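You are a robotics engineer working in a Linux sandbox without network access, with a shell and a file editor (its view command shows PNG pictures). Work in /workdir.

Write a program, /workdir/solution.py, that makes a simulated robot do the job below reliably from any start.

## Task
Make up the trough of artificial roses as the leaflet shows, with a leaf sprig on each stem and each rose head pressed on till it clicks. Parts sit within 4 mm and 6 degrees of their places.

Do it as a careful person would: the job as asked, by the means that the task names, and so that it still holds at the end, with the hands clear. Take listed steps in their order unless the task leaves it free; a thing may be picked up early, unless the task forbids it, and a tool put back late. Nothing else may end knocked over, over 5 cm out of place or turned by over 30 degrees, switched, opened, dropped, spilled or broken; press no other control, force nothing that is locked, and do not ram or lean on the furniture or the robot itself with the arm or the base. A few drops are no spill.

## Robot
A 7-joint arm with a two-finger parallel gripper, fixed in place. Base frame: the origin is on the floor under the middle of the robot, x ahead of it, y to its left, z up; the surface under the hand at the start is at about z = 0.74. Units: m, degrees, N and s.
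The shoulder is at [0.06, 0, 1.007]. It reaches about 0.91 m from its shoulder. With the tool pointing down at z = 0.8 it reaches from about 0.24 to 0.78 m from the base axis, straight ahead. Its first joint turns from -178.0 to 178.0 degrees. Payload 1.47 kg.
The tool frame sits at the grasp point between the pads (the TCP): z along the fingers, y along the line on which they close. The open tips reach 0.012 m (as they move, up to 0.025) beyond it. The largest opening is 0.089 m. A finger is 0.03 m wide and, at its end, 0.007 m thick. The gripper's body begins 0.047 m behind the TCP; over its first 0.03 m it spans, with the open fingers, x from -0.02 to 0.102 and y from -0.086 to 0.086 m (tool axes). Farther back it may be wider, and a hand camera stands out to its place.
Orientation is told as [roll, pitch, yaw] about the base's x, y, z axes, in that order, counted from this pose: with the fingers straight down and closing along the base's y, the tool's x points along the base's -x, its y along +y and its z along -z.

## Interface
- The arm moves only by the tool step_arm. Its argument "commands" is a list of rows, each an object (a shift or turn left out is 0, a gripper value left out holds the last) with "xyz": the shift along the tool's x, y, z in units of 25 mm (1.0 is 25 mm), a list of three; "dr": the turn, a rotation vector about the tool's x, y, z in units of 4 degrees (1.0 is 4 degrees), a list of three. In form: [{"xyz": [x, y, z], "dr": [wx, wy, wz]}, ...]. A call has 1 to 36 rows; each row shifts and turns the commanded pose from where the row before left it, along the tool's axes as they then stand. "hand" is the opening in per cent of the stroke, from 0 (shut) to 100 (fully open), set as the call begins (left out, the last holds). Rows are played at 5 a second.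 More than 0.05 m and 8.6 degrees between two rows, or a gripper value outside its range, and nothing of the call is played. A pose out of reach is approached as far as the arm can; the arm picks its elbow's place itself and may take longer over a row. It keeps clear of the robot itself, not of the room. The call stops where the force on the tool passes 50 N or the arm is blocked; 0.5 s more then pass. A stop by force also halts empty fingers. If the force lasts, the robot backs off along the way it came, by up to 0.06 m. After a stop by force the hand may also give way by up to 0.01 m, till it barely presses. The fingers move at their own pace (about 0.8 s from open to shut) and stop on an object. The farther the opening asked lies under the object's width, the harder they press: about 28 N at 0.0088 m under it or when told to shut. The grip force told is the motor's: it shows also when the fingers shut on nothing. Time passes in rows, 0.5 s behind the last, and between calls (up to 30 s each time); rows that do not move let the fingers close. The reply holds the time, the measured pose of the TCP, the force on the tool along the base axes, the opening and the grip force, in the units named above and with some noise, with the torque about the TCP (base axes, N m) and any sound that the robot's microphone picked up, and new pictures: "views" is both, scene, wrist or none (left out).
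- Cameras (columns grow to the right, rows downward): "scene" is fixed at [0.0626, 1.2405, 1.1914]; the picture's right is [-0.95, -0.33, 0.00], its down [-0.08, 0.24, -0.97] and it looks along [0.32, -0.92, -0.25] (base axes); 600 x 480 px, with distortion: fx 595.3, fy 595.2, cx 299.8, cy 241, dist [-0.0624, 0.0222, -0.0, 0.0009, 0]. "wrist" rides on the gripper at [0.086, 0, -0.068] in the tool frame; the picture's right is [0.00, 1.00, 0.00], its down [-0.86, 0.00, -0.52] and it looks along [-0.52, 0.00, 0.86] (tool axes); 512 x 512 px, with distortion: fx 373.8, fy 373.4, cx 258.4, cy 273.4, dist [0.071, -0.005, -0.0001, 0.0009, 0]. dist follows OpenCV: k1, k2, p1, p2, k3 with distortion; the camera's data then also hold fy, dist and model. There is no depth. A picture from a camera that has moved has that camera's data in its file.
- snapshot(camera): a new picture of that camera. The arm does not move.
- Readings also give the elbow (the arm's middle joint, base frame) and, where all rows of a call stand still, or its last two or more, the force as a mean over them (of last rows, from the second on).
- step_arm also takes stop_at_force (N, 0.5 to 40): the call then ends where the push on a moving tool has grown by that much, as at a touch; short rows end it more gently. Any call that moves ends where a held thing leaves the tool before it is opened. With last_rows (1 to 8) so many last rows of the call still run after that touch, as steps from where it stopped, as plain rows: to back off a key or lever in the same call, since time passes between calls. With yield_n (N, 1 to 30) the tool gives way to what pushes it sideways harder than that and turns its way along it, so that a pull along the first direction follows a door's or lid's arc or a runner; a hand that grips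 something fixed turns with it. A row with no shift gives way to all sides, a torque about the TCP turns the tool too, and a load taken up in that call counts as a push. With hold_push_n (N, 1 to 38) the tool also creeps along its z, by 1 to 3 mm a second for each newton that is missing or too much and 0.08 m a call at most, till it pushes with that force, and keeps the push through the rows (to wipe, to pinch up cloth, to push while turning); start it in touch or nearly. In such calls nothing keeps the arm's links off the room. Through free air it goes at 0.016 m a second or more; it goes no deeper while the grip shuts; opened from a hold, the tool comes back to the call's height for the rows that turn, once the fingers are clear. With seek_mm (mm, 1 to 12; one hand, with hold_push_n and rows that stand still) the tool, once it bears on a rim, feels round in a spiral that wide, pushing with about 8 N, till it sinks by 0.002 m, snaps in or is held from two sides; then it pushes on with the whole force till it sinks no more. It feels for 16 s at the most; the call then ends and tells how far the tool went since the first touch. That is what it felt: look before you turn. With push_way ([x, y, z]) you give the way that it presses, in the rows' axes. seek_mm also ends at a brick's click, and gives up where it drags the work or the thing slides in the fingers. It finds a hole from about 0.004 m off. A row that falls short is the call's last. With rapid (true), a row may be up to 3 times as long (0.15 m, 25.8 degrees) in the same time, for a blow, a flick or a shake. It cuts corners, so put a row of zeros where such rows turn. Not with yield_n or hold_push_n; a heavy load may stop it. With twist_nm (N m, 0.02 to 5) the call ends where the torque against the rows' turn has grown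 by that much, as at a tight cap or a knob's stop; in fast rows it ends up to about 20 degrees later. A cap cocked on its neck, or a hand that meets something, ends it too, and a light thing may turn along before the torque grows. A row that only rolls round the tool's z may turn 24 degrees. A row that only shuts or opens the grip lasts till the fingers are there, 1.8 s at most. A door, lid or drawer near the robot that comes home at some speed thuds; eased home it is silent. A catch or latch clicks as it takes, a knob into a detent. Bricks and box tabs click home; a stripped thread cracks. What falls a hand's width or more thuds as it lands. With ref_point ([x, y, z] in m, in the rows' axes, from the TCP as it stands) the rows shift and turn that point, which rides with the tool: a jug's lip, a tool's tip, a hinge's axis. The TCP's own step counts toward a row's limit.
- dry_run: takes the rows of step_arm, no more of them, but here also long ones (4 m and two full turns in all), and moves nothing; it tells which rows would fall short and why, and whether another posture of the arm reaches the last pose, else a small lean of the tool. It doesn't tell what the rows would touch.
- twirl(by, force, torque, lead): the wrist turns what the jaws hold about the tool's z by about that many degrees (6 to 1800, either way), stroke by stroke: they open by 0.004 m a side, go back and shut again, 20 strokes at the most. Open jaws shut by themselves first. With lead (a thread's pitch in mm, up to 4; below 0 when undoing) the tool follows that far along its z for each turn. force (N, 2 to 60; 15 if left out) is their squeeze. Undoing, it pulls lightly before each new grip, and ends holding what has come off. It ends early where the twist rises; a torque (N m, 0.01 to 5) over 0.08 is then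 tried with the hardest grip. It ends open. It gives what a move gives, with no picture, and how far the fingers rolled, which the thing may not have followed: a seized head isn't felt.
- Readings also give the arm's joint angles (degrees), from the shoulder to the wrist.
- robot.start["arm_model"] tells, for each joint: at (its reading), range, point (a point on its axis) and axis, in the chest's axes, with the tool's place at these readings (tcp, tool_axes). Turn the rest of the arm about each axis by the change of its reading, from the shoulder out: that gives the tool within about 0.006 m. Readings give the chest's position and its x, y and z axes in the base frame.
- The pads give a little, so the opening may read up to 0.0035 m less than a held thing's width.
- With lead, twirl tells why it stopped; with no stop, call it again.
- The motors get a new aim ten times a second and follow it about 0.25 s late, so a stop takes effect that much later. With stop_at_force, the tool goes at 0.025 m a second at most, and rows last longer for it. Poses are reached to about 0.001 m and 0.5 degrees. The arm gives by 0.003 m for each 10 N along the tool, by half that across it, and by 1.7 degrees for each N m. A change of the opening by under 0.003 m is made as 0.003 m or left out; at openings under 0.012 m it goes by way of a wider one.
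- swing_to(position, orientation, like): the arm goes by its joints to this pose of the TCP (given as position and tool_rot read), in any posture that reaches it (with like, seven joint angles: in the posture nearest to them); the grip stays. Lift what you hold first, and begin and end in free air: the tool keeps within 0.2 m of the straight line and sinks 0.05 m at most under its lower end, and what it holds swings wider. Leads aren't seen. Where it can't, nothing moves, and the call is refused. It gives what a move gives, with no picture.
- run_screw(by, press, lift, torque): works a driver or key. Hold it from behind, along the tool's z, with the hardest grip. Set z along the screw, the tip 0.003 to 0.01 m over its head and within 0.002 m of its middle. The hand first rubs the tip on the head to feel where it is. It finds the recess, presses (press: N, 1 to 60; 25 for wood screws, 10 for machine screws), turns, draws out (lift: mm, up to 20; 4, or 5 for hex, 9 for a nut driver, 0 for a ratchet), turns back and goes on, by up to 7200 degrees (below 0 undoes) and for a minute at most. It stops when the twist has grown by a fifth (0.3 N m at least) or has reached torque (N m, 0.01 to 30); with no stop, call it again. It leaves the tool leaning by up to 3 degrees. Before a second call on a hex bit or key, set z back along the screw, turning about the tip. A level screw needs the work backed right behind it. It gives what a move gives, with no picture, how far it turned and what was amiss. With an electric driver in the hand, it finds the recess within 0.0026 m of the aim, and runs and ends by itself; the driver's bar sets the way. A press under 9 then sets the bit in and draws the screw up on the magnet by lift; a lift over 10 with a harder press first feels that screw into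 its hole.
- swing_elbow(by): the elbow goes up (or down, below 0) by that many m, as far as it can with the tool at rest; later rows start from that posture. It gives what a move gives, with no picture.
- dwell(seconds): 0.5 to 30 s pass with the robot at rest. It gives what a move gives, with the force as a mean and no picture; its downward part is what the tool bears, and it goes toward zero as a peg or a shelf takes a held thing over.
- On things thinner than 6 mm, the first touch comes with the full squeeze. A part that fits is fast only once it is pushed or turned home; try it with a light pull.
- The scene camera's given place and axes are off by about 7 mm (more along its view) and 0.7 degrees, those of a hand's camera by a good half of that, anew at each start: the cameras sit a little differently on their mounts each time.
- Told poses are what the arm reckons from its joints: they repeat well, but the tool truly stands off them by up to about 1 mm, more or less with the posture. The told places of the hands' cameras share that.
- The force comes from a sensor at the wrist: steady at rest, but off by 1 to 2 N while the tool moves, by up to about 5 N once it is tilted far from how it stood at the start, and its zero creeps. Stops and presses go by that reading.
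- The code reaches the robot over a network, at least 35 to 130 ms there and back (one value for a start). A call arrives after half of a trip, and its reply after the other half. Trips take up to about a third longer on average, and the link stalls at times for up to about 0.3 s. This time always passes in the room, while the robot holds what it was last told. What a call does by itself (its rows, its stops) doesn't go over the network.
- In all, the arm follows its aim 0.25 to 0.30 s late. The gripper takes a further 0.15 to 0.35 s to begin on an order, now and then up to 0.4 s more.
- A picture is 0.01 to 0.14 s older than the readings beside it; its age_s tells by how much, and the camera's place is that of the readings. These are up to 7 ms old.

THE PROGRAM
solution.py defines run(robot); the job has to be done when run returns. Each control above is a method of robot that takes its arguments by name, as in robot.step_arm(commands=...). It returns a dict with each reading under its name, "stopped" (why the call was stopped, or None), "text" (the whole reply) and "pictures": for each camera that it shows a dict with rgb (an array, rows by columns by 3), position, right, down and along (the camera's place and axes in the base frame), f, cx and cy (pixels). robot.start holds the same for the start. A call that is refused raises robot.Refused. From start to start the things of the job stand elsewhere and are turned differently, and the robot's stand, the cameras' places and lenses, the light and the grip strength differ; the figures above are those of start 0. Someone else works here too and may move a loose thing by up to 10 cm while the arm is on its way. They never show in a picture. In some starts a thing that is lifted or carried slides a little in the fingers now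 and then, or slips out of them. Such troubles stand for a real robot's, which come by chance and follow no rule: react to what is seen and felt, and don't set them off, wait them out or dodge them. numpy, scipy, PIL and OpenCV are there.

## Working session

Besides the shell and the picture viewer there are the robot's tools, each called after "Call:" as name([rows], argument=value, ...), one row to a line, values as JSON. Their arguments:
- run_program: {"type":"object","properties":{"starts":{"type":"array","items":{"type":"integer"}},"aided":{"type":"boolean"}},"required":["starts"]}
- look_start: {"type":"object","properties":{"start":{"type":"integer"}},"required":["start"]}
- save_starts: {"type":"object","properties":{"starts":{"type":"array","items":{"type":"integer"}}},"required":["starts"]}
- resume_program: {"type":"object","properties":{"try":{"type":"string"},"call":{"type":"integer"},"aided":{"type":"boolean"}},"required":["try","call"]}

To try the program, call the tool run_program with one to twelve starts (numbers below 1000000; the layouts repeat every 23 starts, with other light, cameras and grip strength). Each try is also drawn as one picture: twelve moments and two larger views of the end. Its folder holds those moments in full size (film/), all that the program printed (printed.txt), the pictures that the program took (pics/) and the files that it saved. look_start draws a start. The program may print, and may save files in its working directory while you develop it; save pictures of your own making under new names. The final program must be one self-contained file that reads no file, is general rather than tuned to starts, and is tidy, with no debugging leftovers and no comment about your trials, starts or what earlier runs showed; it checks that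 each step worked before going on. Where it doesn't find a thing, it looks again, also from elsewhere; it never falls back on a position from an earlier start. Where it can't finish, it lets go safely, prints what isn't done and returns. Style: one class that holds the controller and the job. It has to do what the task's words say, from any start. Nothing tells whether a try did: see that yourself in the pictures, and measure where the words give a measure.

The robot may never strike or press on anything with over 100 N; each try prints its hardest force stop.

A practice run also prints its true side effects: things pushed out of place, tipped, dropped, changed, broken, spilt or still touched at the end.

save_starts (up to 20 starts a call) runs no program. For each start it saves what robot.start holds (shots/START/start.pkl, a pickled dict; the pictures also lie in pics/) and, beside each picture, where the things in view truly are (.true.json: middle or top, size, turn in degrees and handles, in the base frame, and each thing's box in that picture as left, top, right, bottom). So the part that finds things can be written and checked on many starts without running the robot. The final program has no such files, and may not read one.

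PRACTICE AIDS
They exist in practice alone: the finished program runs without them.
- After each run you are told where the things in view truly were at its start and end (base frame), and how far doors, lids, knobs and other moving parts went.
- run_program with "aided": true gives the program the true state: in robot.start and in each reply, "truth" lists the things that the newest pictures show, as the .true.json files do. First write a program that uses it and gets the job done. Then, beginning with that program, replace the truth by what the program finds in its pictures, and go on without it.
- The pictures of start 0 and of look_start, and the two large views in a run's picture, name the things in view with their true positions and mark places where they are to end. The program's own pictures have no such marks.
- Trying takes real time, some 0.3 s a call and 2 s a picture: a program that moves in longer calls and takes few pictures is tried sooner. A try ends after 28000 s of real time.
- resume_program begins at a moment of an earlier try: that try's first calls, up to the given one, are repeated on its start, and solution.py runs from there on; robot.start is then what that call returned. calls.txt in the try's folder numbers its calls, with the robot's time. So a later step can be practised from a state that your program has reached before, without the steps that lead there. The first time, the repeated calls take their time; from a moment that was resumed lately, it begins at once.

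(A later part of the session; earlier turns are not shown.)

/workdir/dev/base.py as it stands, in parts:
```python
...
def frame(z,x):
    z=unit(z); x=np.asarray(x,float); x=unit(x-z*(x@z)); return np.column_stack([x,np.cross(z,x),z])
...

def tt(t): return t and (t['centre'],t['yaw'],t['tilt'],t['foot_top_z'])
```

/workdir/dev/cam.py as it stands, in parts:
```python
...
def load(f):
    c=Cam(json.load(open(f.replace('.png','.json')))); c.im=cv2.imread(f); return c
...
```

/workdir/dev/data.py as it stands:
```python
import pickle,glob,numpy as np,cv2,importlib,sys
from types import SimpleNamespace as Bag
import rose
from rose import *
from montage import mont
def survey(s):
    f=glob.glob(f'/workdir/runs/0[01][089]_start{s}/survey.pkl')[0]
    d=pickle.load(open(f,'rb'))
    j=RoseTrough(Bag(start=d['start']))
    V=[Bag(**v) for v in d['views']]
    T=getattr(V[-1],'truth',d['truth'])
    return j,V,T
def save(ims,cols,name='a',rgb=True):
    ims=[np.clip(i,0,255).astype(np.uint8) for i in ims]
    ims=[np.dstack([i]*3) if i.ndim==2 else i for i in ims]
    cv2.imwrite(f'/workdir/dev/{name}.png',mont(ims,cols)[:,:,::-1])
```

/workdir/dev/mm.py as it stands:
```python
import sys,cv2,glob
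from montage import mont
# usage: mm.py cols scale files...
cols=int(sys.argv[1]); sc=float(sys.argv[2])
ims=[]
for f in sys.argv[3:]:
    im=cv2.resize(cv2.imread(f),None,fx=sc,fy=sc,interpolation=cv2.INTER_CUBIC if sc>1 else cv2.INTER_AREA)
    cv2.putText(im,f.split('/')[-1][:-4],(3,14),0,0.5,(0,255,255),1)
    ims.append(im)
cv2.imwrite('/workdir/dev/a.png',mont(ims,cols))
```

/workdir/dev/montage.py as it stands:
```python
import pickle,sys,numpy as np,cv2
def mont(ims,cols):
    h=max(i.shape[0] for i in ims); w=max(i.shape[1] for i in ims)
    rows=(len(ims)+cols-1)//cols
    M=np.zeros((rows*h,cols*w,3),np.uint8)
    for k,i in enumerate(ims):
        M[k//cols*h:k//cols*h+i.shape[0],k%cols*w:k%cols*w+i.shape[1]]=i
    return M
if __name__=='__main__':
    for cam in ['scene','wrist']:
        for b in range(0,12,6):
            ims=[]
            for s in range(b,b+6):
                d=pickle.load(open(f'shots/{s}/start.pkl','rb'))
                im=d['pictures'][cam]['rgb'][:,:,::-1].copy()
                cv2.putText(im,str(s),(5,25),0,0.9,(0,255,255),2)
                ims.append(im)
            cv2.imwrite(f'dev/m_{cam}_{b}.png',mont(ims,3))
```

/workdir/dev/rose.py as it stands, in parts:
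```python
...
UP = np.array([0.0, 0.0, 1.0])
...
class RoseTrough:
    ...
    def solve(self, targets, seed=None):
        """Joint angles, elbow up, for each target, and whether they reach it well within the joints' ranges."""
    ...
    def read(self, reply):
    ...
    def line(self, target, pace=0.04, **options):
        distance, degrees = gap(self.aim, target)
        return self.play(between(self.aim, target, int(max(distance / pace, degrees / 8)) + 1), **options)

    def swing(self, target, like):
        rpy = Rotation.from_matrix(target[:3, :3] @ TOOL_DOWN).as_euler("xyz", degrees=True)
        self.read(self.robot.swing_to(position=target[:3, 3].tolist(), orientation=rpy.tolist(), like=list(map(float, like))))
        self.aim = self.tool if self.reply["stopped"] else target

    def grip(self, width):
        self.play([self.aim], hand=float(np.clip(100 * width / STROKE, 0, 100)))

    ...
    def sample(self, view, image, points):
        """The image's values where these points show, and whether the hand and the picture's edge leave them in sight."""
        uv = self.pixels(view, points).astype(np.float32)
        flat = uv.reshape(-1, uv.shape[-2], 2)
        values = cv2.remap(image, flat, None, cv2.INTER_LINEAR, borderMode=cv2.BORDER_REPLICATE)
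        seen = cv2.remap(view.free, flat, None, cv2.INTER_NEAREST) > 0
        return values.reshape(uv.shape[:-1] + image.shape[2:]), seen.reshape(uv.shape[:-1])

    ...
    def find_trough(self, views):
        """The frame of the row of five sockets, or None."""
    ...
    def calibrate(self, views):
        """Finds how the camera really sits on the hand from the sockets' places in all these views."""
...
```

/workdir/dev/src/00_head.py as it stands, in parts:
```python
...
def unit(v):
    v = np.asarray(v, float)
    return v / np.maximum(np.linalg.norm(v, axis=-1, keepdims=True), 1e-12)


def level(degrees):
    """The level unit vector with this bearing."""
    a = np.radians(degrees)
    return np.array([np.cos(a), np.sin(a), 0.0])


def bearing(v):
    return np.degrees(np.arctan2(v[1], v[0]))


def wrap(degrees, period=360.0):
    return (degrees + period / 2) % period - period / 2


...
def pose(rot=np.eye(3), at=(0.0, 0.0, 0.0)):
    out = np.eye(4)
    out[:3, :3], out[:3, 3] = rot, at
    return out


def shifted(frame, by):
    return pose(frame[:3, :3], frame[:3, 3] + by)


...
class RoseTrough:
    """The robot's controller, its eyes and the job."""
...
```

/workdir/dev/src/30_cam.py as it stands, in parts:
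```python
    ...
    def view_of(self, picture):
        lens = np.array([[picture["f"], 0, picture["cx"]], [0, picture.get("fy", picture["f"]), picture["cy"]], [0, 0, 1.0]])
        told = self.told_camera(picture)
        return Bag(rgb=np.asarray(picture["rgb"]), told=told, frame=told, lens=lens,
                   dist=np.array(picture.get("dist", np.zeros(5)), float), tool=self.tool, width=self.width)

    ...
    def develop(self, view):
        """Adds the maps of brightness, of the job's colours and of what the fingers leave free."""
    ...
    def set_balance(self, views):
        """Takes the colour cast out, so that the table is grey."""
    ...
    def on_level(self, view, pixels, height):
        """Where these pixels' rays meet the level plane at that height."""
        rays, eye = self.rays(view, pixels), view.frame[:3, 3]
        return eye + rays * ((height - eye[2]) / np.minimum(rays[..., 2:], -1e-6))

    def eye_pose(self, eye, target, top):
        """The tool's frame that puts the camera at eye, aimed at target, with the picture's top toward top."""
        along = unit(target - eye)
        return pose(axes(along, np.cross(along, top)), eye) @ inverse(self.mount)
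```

View /workdir/dev/a.png

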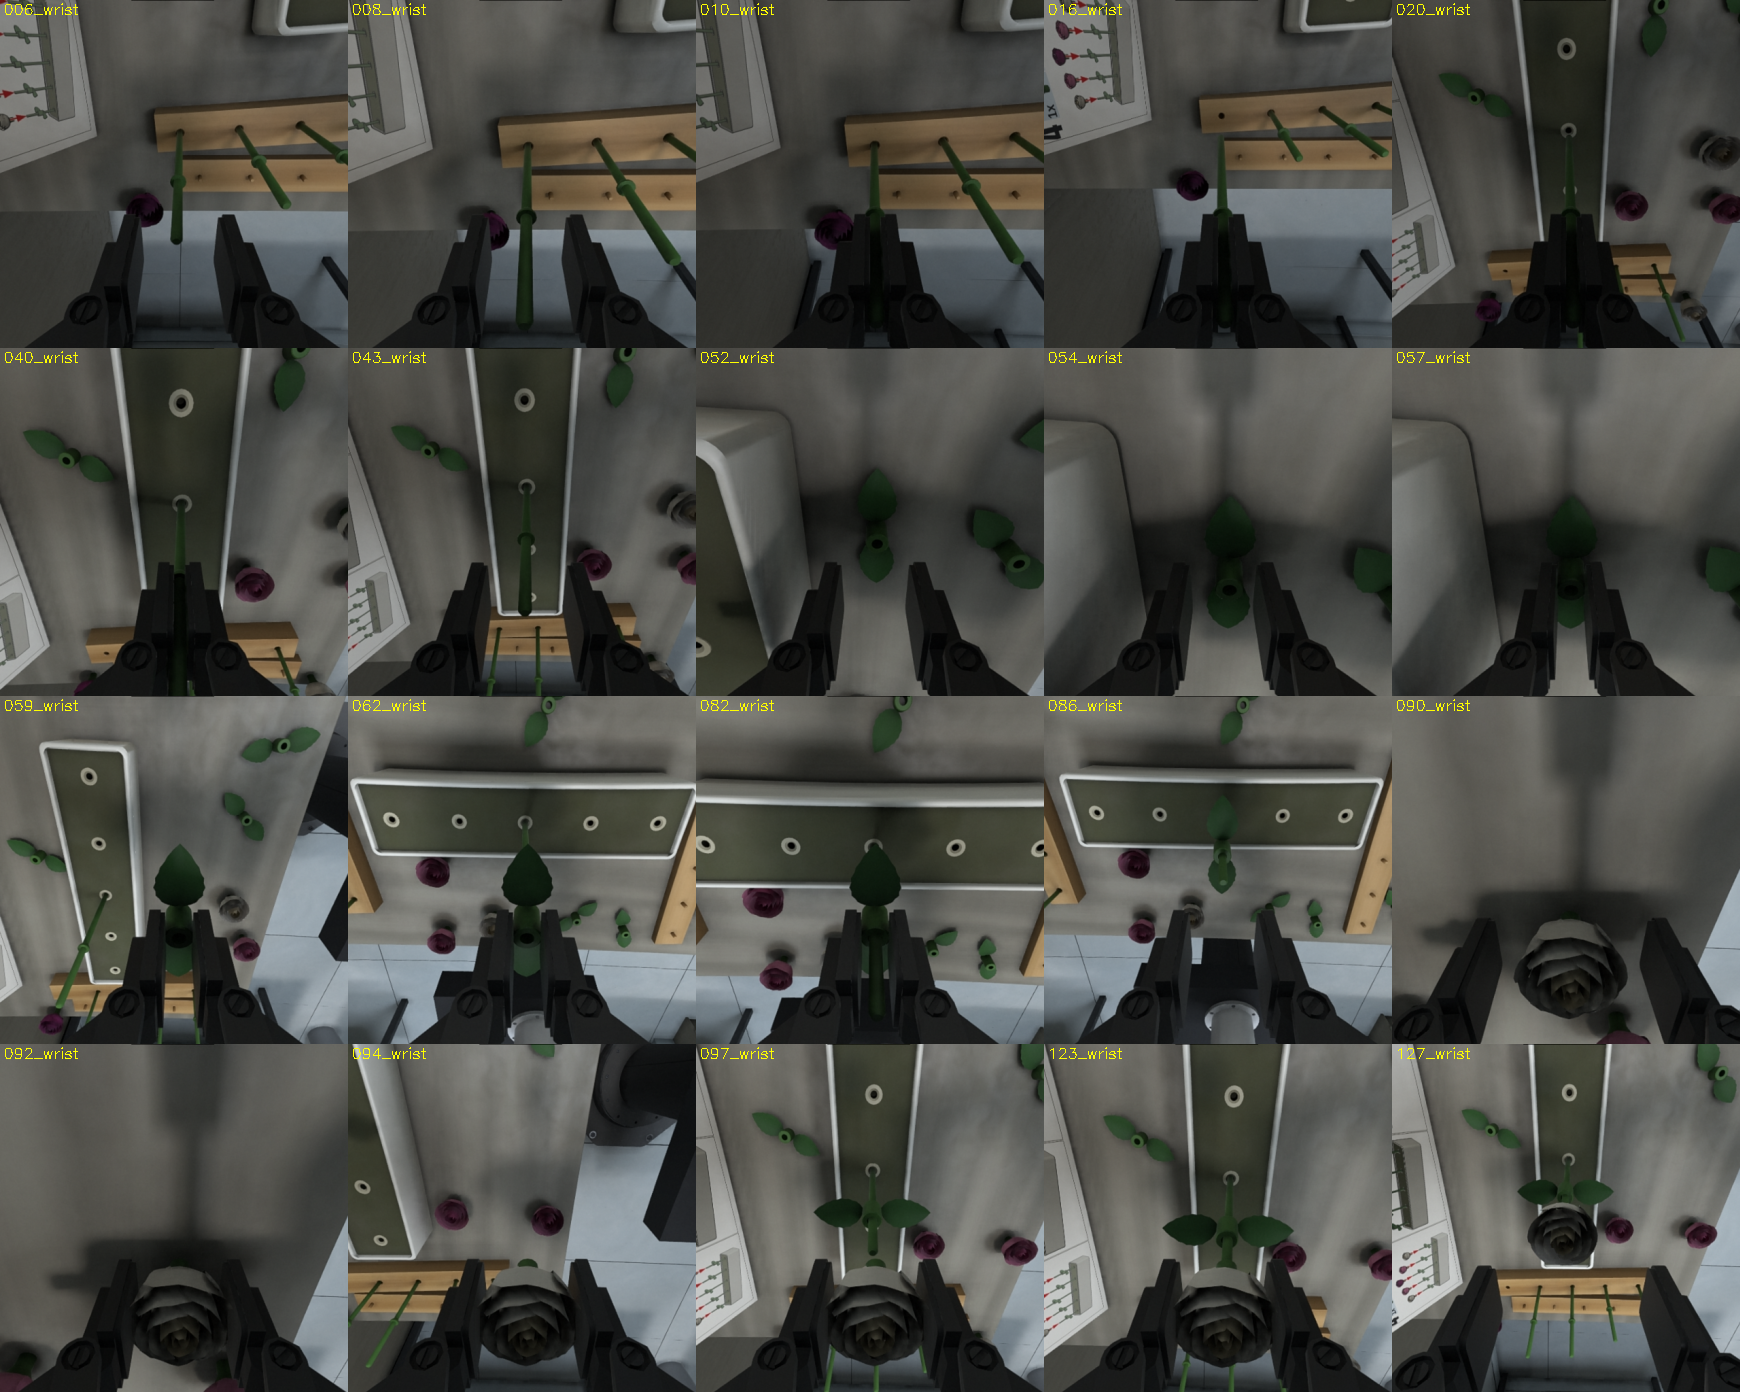

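```bash
cd /workdir; tail -4 runs/007_start0/calls.txt | cut -c1-200; cat > solution.py <<'E'
import sys,os,pickle,time
sys.path.insert(0,'/workdir/dev')
def run(robot):
    from rose import RoseTrough,np,level,bearing,UP,gap,inverse,shifted,pose,axes,apply
    st=pickle.load(open('/workdir/runs/009_start0/survey.pkl','rb'))['start']
    print([k for k in robot.start])
    now=robot.start
    class R: 
        start=st
        def __getattr__(s,k): return getattr(robot,k)
    j=RoseTrough(R()); j.read(robot.dwell(seconds=.5)); j.aim=j.tool
    j.grip(.089)
    j.line(shifted(j.aim,[0,0,1.12-j.aim[2,3]]))
    views=[]
    c=np.array([.558,.047,.93])
    for az,el,d in((0,45,.16),(0,20,.16),(0,0,.16),(35,10,.16),(70,15,.16),(85,10,.17),(85,35,.16),(85,65,.17),(85,89,.19),(0,89,.19)):
        u=level(az)*np.cos(np.radians(el))-UP*np.sin(np.radians(el))
        P=j.eye_pose(c-u*d,c,UP if el<80 else level(az))
        q,ok=j.solve(P); print(az,el,ok,np.round(q))
        try:
            if not views: j.swing(P,q[0])
            else: j.line(P,.03)
        except robot.Refused as e: print(e); continue
        print(j.reply['stopped'],gap(j.tool,P),j.q)
        rep=robot.snapshot(camera='wrist'); v=j.view_of(rep['pictures']['wrist']); v.q=j.q; v.truth=rep['truth']; views.append(vars(v))
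    pickle.dump(views,open('side.pkl','wb'))
E
```

```text
106 98.7 s step_arm
107 100.7 s step_arm
108 100.8 s snapshot
109 100.9 s snapshot
```

Call:
resume_program(try="007_start0", call=127, aided=true)

```text
refused: call: 1 to 109 in that try
```

Call:
resume_program(try="007_start0", call=107, aided=true)

```text
start 0: the program ran to its end; ended at 130 s after 23 calls; force stops 6, the hardest at 72 N; side effects: none; picture: runs/011_start0/film.png
truly, at the start (base frame, m): white flower trough middle [0.558, 0.047, 0.777], turned -88.0 degrees; short stem middle [0.479, 0.288, 0.814], turned -87.0 degrees; leaf sprig middle [0.473, -0.054, 0.75], turned -87.0 degrees; medium stem middle [0.54, 0.291, 0.826], turned -87.0 degrees; leaf sprig middle [0.383, -0.044, 0.75], turned -45.0 degrees; long stem middle [0.66, 0.298, 0.839], turned -87.0 degrees; leaf sprig middle [0.361, -0.127, 0.75], turned 16.0 degrees; medium stem middle [0.599, 0.294, 0.826], turned -87.0 degrees; leaf sprig middle [0.395, -0.253, 0.75], turned -142.0 degrees; short stem middle [0.418, 0.285, 0.813], turned -87.0 degrees; white rose head middle [0.379, 0.088, 0.762], turned 45.0 degrees; pink rose head middle [0.344, 0.17, 0.762], turned -109.0 degrees; purple rose head middle [0.699, 0.395, 0.762], turned -5.0 degrees; pink rose head middle [0.473, 0.166, 0.762], turned -176.0 degrees; white rose head middle [0.335, 0.394, 0.762], turned 80.0 degrees; leaf peg board middle [0.484, -0.193, 0.752], turned -85.0 degrees
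truly, at the end (base frame, m): white flower trough middle [0.558, 0.047, 0.777], turned -88.0 degrees; short stem middle [0.48, 0.289, 0.813], turned -87.0 degrees; leaf sprig middle [0.558, 0.047, 0.911], turned 25.0 degrees; medium stem middle [0.542, 0.291, 0.826], turned -87.0 degrees; leaf sprig middle [0.383, -0.044, 0.75], turned -45.0 degrees; long stem middle [0.558, 0.047, 0.866], turned -57.0 degrees; leaf sprig middle [0.361, -0.127, 0.75], turned 16.0 degrees; medium stem middle [0.602, 0.294, 0.826], turned -87.0 degrees; leaf sprig middle [0.395, -0.253, 0.75], turned -142.0 degrees; short stem middle [0.42, 0.285, 0.813], turned -87.0 degrees; leaf sprig middle [0.662, 0.028, 0.75], turned 151.0 degrees; white rose head middle [0.558, 0.048, 0.969], turned 79.0 degrees; pink rose head middle [0.344, 0.17, 0.762], turned -109.0 degrees; purple rose head middle [0.699, 0.395, 0.762], turned -5.0 degrees; pink rose head middle [0.473, 0.166, 0.762], turned -176.0 degrees; white rose head middle [0.335, 0.394, 0.762], turned 80.0 degrees
t 56 N (the readings are from after the stop); the commanded pose is now the measured one (np.float64(0.13511148130363287), np.float64(70.43178813875592)) [-14.    2.7  14.8 132.2  15.9  12.9  40. ]
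0 20 [False] [[  11.   54.    0.  149.   13. -123.    5.]]
stopped in row 5: the force on the tool passed its limit at 68 N (the readings are from after the stop); the commanded pose is now the measured one (np.float64(0.10995318189849844), np.float64(60.610692256970175)) [ 85.8  25.  -97.5 148.8 -41.2 -31.5  92.4]
0 0 [False] [[   9.   72.    0.  125.   11. -137.    4.]]
stopped in row 4: the force on the tool passed its limit at 72 N (the readings are from after the stop); the commanded pose is now the measured one (np.float64(0.11774759984753051), np.float64(60.927573407097675)) [ 82.4  45.9 -90.7 155.9 -19.2 -53.3  89.9]
35 10 [False] [[-30.  32.   0. 149. 115. 111. 179.]]
stopped in row 4: the force on the tool passed its limit at 66 N (the readings are from after the stop); the commanded pose is now the measured one (np.float64(0.09717716018421561), np.float64(47.6561360905983)) [  9.1  22.3 -10.8 155.3  -3.  -83.9  35. ]
70 15 [ True] [[ -34.   41.    0.  116.   83.  110. -157.]]
stopped in row 5: the force on the tool passed its limit at 72 N (the readings are from after the stop); the commanded pose is now the measured one (np.float64(0.0807591721271784), np.float64(53.13374169000324)) [-26.5  34.4  11.3 146.2 -36.7 -93.2  22.7]
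85 10 [ True] [[ -33.   55.    0.   95.   77.  122. -148.]]
stopped in row 4: the force on the tool passed its limit at 66 N (the readings are from after the stop); the commanded pose is now the measured one (np.float64(0.0852039480101347), np.float64(45.593564588333756)) [-35.6  46.8  14.2 129.7 -63.7 -95.5  23. ]
85 35 [ True] [[ -31.   36.    0.  103.   67.  104. -142.]]
None (np.float64(0.0028030510566219376), np.float64(1.095426773306364)) [ -40.    69.    23.    65.3 -126.2  -93.    49.6]
85 65 [ True] [[ -24.   16.    0.  108.   52.   85. -128.]]
None (np.float64(0.002693828338003432), np.float64(1.0619540749672383)) [ -32.4   47.3   13.6   69.8 -137.1  -84.8   61.1]
85 89 [ True] [[ -13.    5.    0.  107.   33.   76. -109.]]
None (np.float64(0.0018434656164638896), np.float64(0.9960346432263177)) [ -17.1   37.5    5.    63.3 -151.5  -84.    77.8]
0 89 [ True] [[  7. -23.   0. 144.  -8.  27.  13.]]
None (np.float64(0.0017779296220679398), np.float64(2.2039951676482508)) [ -89.8  -29.4   71.8  115.7 -130.6  -48.1  140.1]
```

```bash
cd /workdir; head -3 runs/011_start0/printed.txt | cut -c1-600; python3 dev/mm.py 5 0.6 $(ls runs/011_start0/pics/*wrist.png | tail -10)
```

```text
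['stopped', 'text', 'clock', 'position', 'tool_rot', 'wrist_force', 'wrist_torque', 'grip_width', 'gripper_force', 'joint angles', 'elbow', "joints allow a turn about the tool's z of", 'chest position', 'chest axes', 'truth', 'pictures', 'arm_model']
0 45 [ True] [[ 15.  15.   0. 169.  15. -80.   1.]]
the force on the tool passed its limit at 56 N (the readings are from after the stop); the commanded pose is now the measured one (np.float64(0.13511148130363287), np.float64(70.43178813875592)) [-14.    2.7  14.8 132.2  15.9  12.9  40. ]
```

View /workdir/dev/a.png

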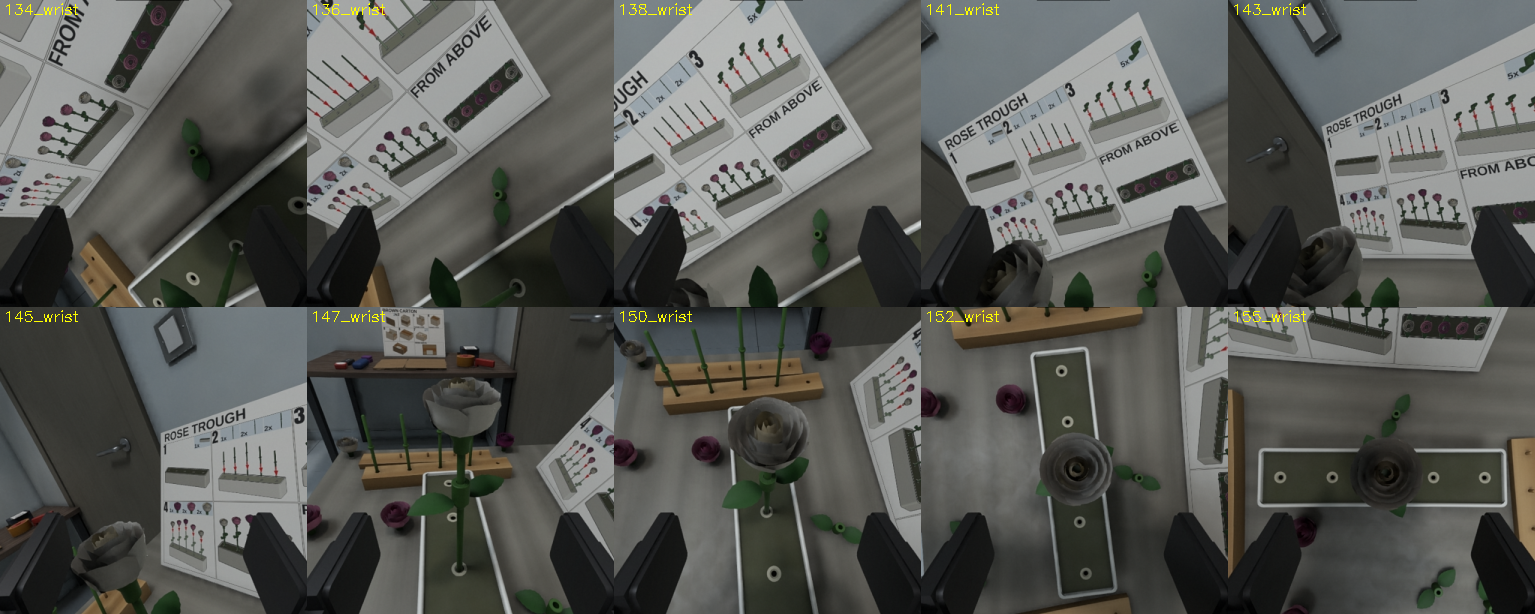

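```bash
cd /workdir; python3 - <<'E'
s=open('solution.py').read()
s=s.replace("((0,45,.16),(0,20,.16),(0,0,.16),(35,10,.16),(70,15,.16),(85,10,.17),(85,35,.16),(85,65,.17),(85,89,.19),(0,89,.19))","((88,50,.19),(88,30,.17),(88,10,.16),(88,0,.15),(88,-12,.15),(60,0,.15),(30,0,.15),(30,20,.15),(30,50,.19))")
s=s.replace("UP if el<80 else level(az)","-UP").replace("        try:\n","        if not ok[0]: continue\n        try:\n").replace("    print([k for k in robot.start])\n","").replace("        rep=robot","        if j.reply['stopped']: break\n        rep=robot")
open('solution.py','w').write(s)
E
cd dev; python3 - <<'E'
from data import *
j,V,T=survey(0); c=np.array([.558,.047,.93])
for az,el,d in ((88,50,.19),(88,30,.17),(88,10,.16),(88,0,.15),(88,-12,.15),(60,0,.15),(30,0,.15),(30,20,.15),(30,50,.19)):
    u=level(az)*np.cos(np.radians(el))-UP*np.sin(np.radians(el))
    P=j.eye_pose(c-u*d,c,-UP); q,ok=j.solve(P); print(az,el,ok,np.round(q),np.round(P[:3,3],3),np.round(P[:3,2],2))
E
```

```text
88 50 [ True] [[ -2.   4.   0. 104.   9.  72.  88.]] [0.557 0.021 1.021] [ 0.    0.15 -0.99]
88 30 [ True] [[-11.   7.   0. 107.  30.  74.  70.]] [0.557 0.008 0.996] [ 0.02  0.48 -0.88]
88 10 [ True] [[-20.  14.   0. 106.  46.  82.  56.]] [ 0.557 -0.002  0.977] [ 0.03  0.75 -0.66]
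88 0 [ True] [[-23.  19.   0. 106.  53.  88.  50.]] [0.557 0.001 0.968] [ 0.03  0.86 -0.52]
88 -12 [ True] [[-27.  26.   0. 104.  59.  96.  45.]] [ 0.557 -0.006  0.957] [ 0.03  0.94 -0.33]
60 0 [ True] [[-21.  -2.   0. 134.  70.  64.  56.]] [0.535 0.007 0.968] [ 0.43  0.74 -0.52]
30 0 [ True] [[ -3. -19.   0. 151. 101.  29.  59.]] [0.518 0.023 0.968] [ 0.74  0.43 -0.52]
30 20 [ True] [[  1. -17.   0. 145.  47.  25. 112.]] [0.532 0.031 0.982] [ 0.54  0.31 -0.78]
30 50 [ True] [[  2.  -6.   0. 117.   5.  61. 150.]] [0.535 0.033 1.021] [ 0.13  0.08 -0.99]
```

Call:
resume_program(try="007_start0", call=107, aided=true)

```text
start 0: the program ran to its end; ended at 117 s after 21 calls; force stops 0; side effects: none; picture: runs/012_start0/film.png
truly, at the start (base frame, m): white flower trough middle [0.558, 0.047, 0.777], turned -88.0 degrees; short stem middle [0.479, 0.288, 0.814], turned -87.0 degrees; leaf sprig middle [0.473, -0.054, 0.75], turned -87.0 degrees; medium stem middle [0.54, 0.291, 0.826], turned -87.0 degrees; leaf sprig middle [0.383, -0.044, 0.75], turned -45.0 degrees; long stem middle [0.66, 0.298, 0.839], turned -87.0 degrees; leaf sprig middle [0.361, -0.127, 0.75], turned 16.0 degrees; medium stem middle [0.599, 0.294, 0.826], turned -87.0 degrees; leaf sprig middle [0.395, -0.253, 0.75], turned -142.0 degrees; short stem middle [0.418, 0.285, 0.813], turned -87.0 degrees; white rose head middle [0.379, 0.088, 0.762], turned 45.0 degrees; pink rose head middle [0.344, 0.17, 0.762], turned -109.0 degrees; purple rose head middle [0.699, 0.395, 0.762], turned -5.0 degrees; pink rose head middle [0.473, 0.166, 0.762], turned -176.0 degrees; white rose head middle [0.335, 0.394, 0.762], turned 80.0 degrees; leaf peg board middle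 [0.484, -0.193, 0.752], turned -85.0 degrees
truly, at the end (base frame, m): white flower trough middle [0.558, 0.047, 0.777], turned -88.0 degrees; short stem middle [0.48, 0.289, 0.813], turned -87.0 degrees; leaf sprig middle [0.561, 0.048, 0.911], turned 3.0 degrees; medium stem middle [0.542, 0.291, 0.826], turned -87.0 degrees; leaf sprig middle [0.383, -0.044, 0.75], turned -45.0 degrees; long stem middle [0.56, 0.048, 0.867], turned -83.0 degrees; leaf sprig middle [0.361, -0.127, 0.75], turned 16.0 degrees; medium stem middle [0.602, 0.294, 0.826], turned -87.0 degrees; leaf sprig middle [0.395, -0.253, 0.75], turned -142.0 degrees; short stem middle [0.42, 0.285, 0.813], turned -87.0 degrees; leaf sprig middle [0.662, 0.028, 0.75], turned 151.0 degrees; white rose head middle [0.562, 0.048, 0.969], turned 47.0 degrees; pink rose head middle [0.344, 0.17, 0.762], turned -109.0 degrees; purple rose head middle [0.699, 0.395, 0.762], turned -5.0 degrees; pink rose head middle [0.473, 0.166, 0.762], turned -176.0 degrees; white rose head middle [0.335, 0.394, 0.762], turned 80.0 degrees
88 50 [ True] [[ -2.   4.   0. 104.   9.  72.  88.]]
None (np.float64(0.0011746810079280052), np.float64(0.31140749737134776)) [ -1.    3.7  -0.7 104.2   9.5  72.3  87.3]
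88 30 [ True] [[-11.   7.   0. 107.  30.  74.  70.]]
None (np.float64(0.000937607828592888), np.float64(0.26339900926573373)) [ -7.4   6.9  -4.1 106.9  29.9  73.9  70.1]
88 10 [ True] [[-20.  14.   0. 106.  46.  82.  56.]]
None (np.float64(0.00022212748670378973), np.float64(0.2910499736778025)) [-14.7  14.1  -6.  106.2  47.1  83.4  55.1]
88 0 [ True] [[-23.  19.   0. 106.  53.  88.  50.]]
None (np.float64(0.0007605304946129782), np.float64(0.16394895161918935)) [-18.   18.8  -5.8 105.6  54.2  88.9  49.8]
88 -12 [ True] [[-27.  26.   0. 104.  59.  96.  45.]]
None (np.float64(0.0007009487596176351), np.float64(0.19165600632599317)) [-22.6  25.9  -4.9 103.4  60.7  97.   44.2]
60 0 [ True] [[-21.  -2.   0. 134.  70.  64.  56.]]
None (np.float64(0.0017824987304866451), np.float64(0.12748632383700698)) [-16.1  -2.1  -5.  133.8  70.5  63.5  55.6]
30 0 [ True] [[ -3. -19.   0. 151. 101.  29.  59.]]
None (np.float64(0.0006588653047313037), np.float64(0.2075305022432531)) [ -9.2 -19.    5.3 151.1 102.   30.3  58.8]
30 20 [ True] [[  1. -17.   0. 145.  47.  25. 112.]]
None (np.float64(0.00038861651852640844), np.float64(0.08688567564247675)) [-14.4 -17.4  14.4 143.7  53.5  28.  108.1]
30 50 [ True] [[  2.  -6.   0. 117.   5.  61. 150.]]
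None (np.float64(0.0005280652839673433), np.float64(0.23638190602322762)) [-25.6  -7.3  26.4 117.5   8.6  61.4 147.6]
```

```bash
cd /workdir/dev; cat > t_side.py <<'E'
from data import *
j,V,T=survey(0); j.set_balance(V)
for v in V: j.develop(v)
j.trough=j.find_trough(V)
S=[Bag(**v) for v in pickle.load(open('/workdir/runs/012_start0/side.pkl','rb'))]
for v in S: j.develop(v)
j.calibrate(V+S); print(j.fit_report.std(),j.trough[:3,3],j.camera_error[:3,3])
print([ (t['name'],t['centre'],t['yaw'],t['foot_top_z']) for t in S[0].truth if t['centre'][2]>.85])
c=j.trough[:3,3].copy()
ims=[]
for k in (3,6):
    v=S[k]; u=unit(np.cross(v.frame[:3,2],UP)); cell=.000125
    G=c*[1,1,0]+(np.arange(800)-400)[None,:,None]*cell*u+(1.0-np.arange(960)*cell)[:,None,None]*UP
    im,_=j.sample(v,v.colour,G); im=(255*np.clip(im/170,0,1)**.6).astype(np.uint8)
    for z in range(0,960,80): im[z,::3]=(255,255,0); cv2.putText(im,'%d'%(1000-z//8),(0,z+12),0,.45,(255,255,0))
    for x in range(0,800,80): im[::3,x]=(255,255,0)
    ims.append(im)
save(ims,2)
E
python3 t_side.py
```

```text
0.3386607937724066 [0.55839053 0.04736422 0.8106043 ] [-0.00216232  0.00154205 -0.00087182]
[('leaf sprig', [0.561, 0.048, 0.911], 3.0, [0.9, 0.922]), ('long stem', [0.56, 0.048, 0.867], -83.0, [0.774, 0.959]), ('white rose head', [0.562, 0.048, 0.969], 47.0, [0.947, 0.992])]
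```

View /workdir/dev/a.png

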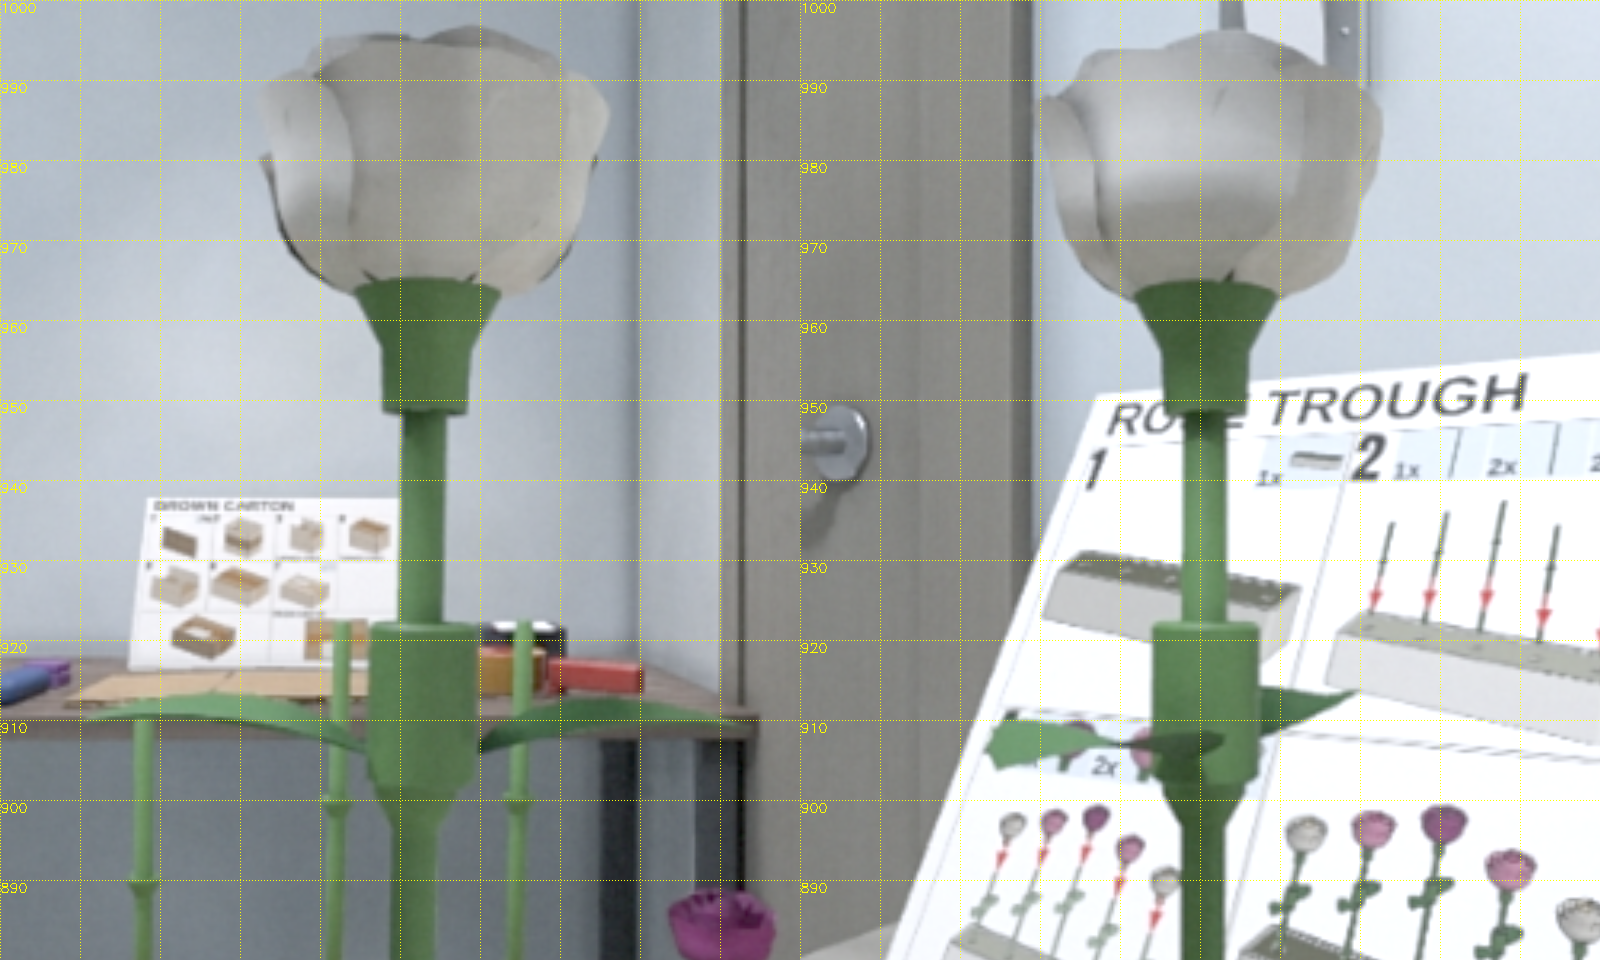

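```bash
cd /workdir
grep -B1 swing runs/009_start3/calls.txt | head -24 | tr '\n' ';'; cd dev; python3 - <<'E'
from data import *
for s in range(23):
    j,V,T=survey(s); tr=[t for t in T if 'trough' in t['name']][0]; b=lambda t:bearing(np.array(t['centre'])-j.shoulder)
    P=[t for t in T if any(k in t['name'] for k in('stem','sprig','head')) and 'stand' not in t['name']]
    d=[b(t)-b(tr) for t in P]
    v=j.view_of(pickle.load(open(f'/workdir/shots/{s}/start.pkl','rb'))['pictures']['scene']); v.tool=pose(at=[0,0,-5]); j.develop(v)
    m=(v.plant>.5)|(v.petal>.5); y,x=np.nonzero(m); p=j.on_level(v,np.c_[x,y],.77)-j.shoulder; p=p[np.hypot(*p[:,:2].T)<.9]
    print(s,len(P),round(b(tr)),round(min(d)),round(max(d)),'scene',len(p),round(bearing(np.median(p,0))-b(tr)),'start',round(bearing(j.tool[:3,3]-j.shoulder)-b(tr)),np.round(j.tool[2,3],2),'yaw',round(wrap(tr['yaw']-b(tr)-90,180)),end=' | ' if s%2==0 else '\n')
print(j.limits, {t['name'] for s in range(23) for t in survey(s)[2]})
E
```

```text
1 1.5 s step_arm;2 5.4 s swing_to;--;43 39.5 s snapshot;44 41.2 s swing_to;--;59 75.3 s step_arm;60 77.8 s swing_to;0 14 5 -42 50 scene 1333 18 start -34 1.03 yaw -3 | 1 15 52 -33 51 scene 3821 -17 start 49 1.06 yaw 66
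2 15 36 -39 39 scene 2307 -27 start 36 1.04 yaw -3 | 3 15 22 -22 45 scene 2774 16 start -35 1.01 yaw 38
4 15 15 -27 44 scene 2772 -15 start 37 1.01 yaw -14 | 5 15 56 -40 34 scene 2379 -14 start 19 1.09 yaw -11
6 15 61 -45 34 scene 2124 20 start -33 1.09 yaw -55 | 7 15 57 -36 28 scene 2755 -12 start 44 1.11 yaw -12
8 15 55 -27 38 scene 3231 -10 start 41 1.08 yaw -3 | 9 15 49 -34 43 scene 2541 -13 start 26 1.09 yaw 17
10 15 53 -32 40 scene 2999 -7 start -1 1.09 yaw -11 | 11 15 45 -33 31 scene 3490 -11 start -22 1.11 yaw 0
12 14 67 -31 29 scene 2285 17 start 28 1.1 yaw -22 | 13 15 58 -42 34 scene 3368 18 start 21 1.1 yaw 7
14 15 70 -39 20 scene 1566 -9 start -23 1.03 yaw 59 | 15 15 54 -43 42 scene 3970 -18 start -15 1.07 yaw -4
16 15 49 -36 37 scene 2698 16 start 42 1.1 yaw -4 | 17 15 10 -41 45 scene 2845 0 start 44 1.05 yaw -8
18 15 58 -37 35 scene 3143 -26 start -5 1.01 yaw -15 | 19 15 7 -45 49 scene 2298 21 start 40 1.07 yaw -7
20 15 15 -31 41 scene 1544 22 start -3 1.03 yaw -18 | 21 15 53 -44 35 scene 2426 -14 start 47 1.04 yaw -3
22 15 51 -41 29 scene 3462 -19 start 20 1.09 yaw -6 | [[-175.  175.]
 [-116.  118.]
 [-175.  175.]
 [  -3.  181.]
 [-175.  175.]
 [ -95.  178.]
 [-175.  175.]] {'medium stem', 'rose peg board', 'purple rose head', 'short stem', 'leaf sprig', 'white flower trough', 'white rose head', 'pink rose head', 'long stem'}
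```

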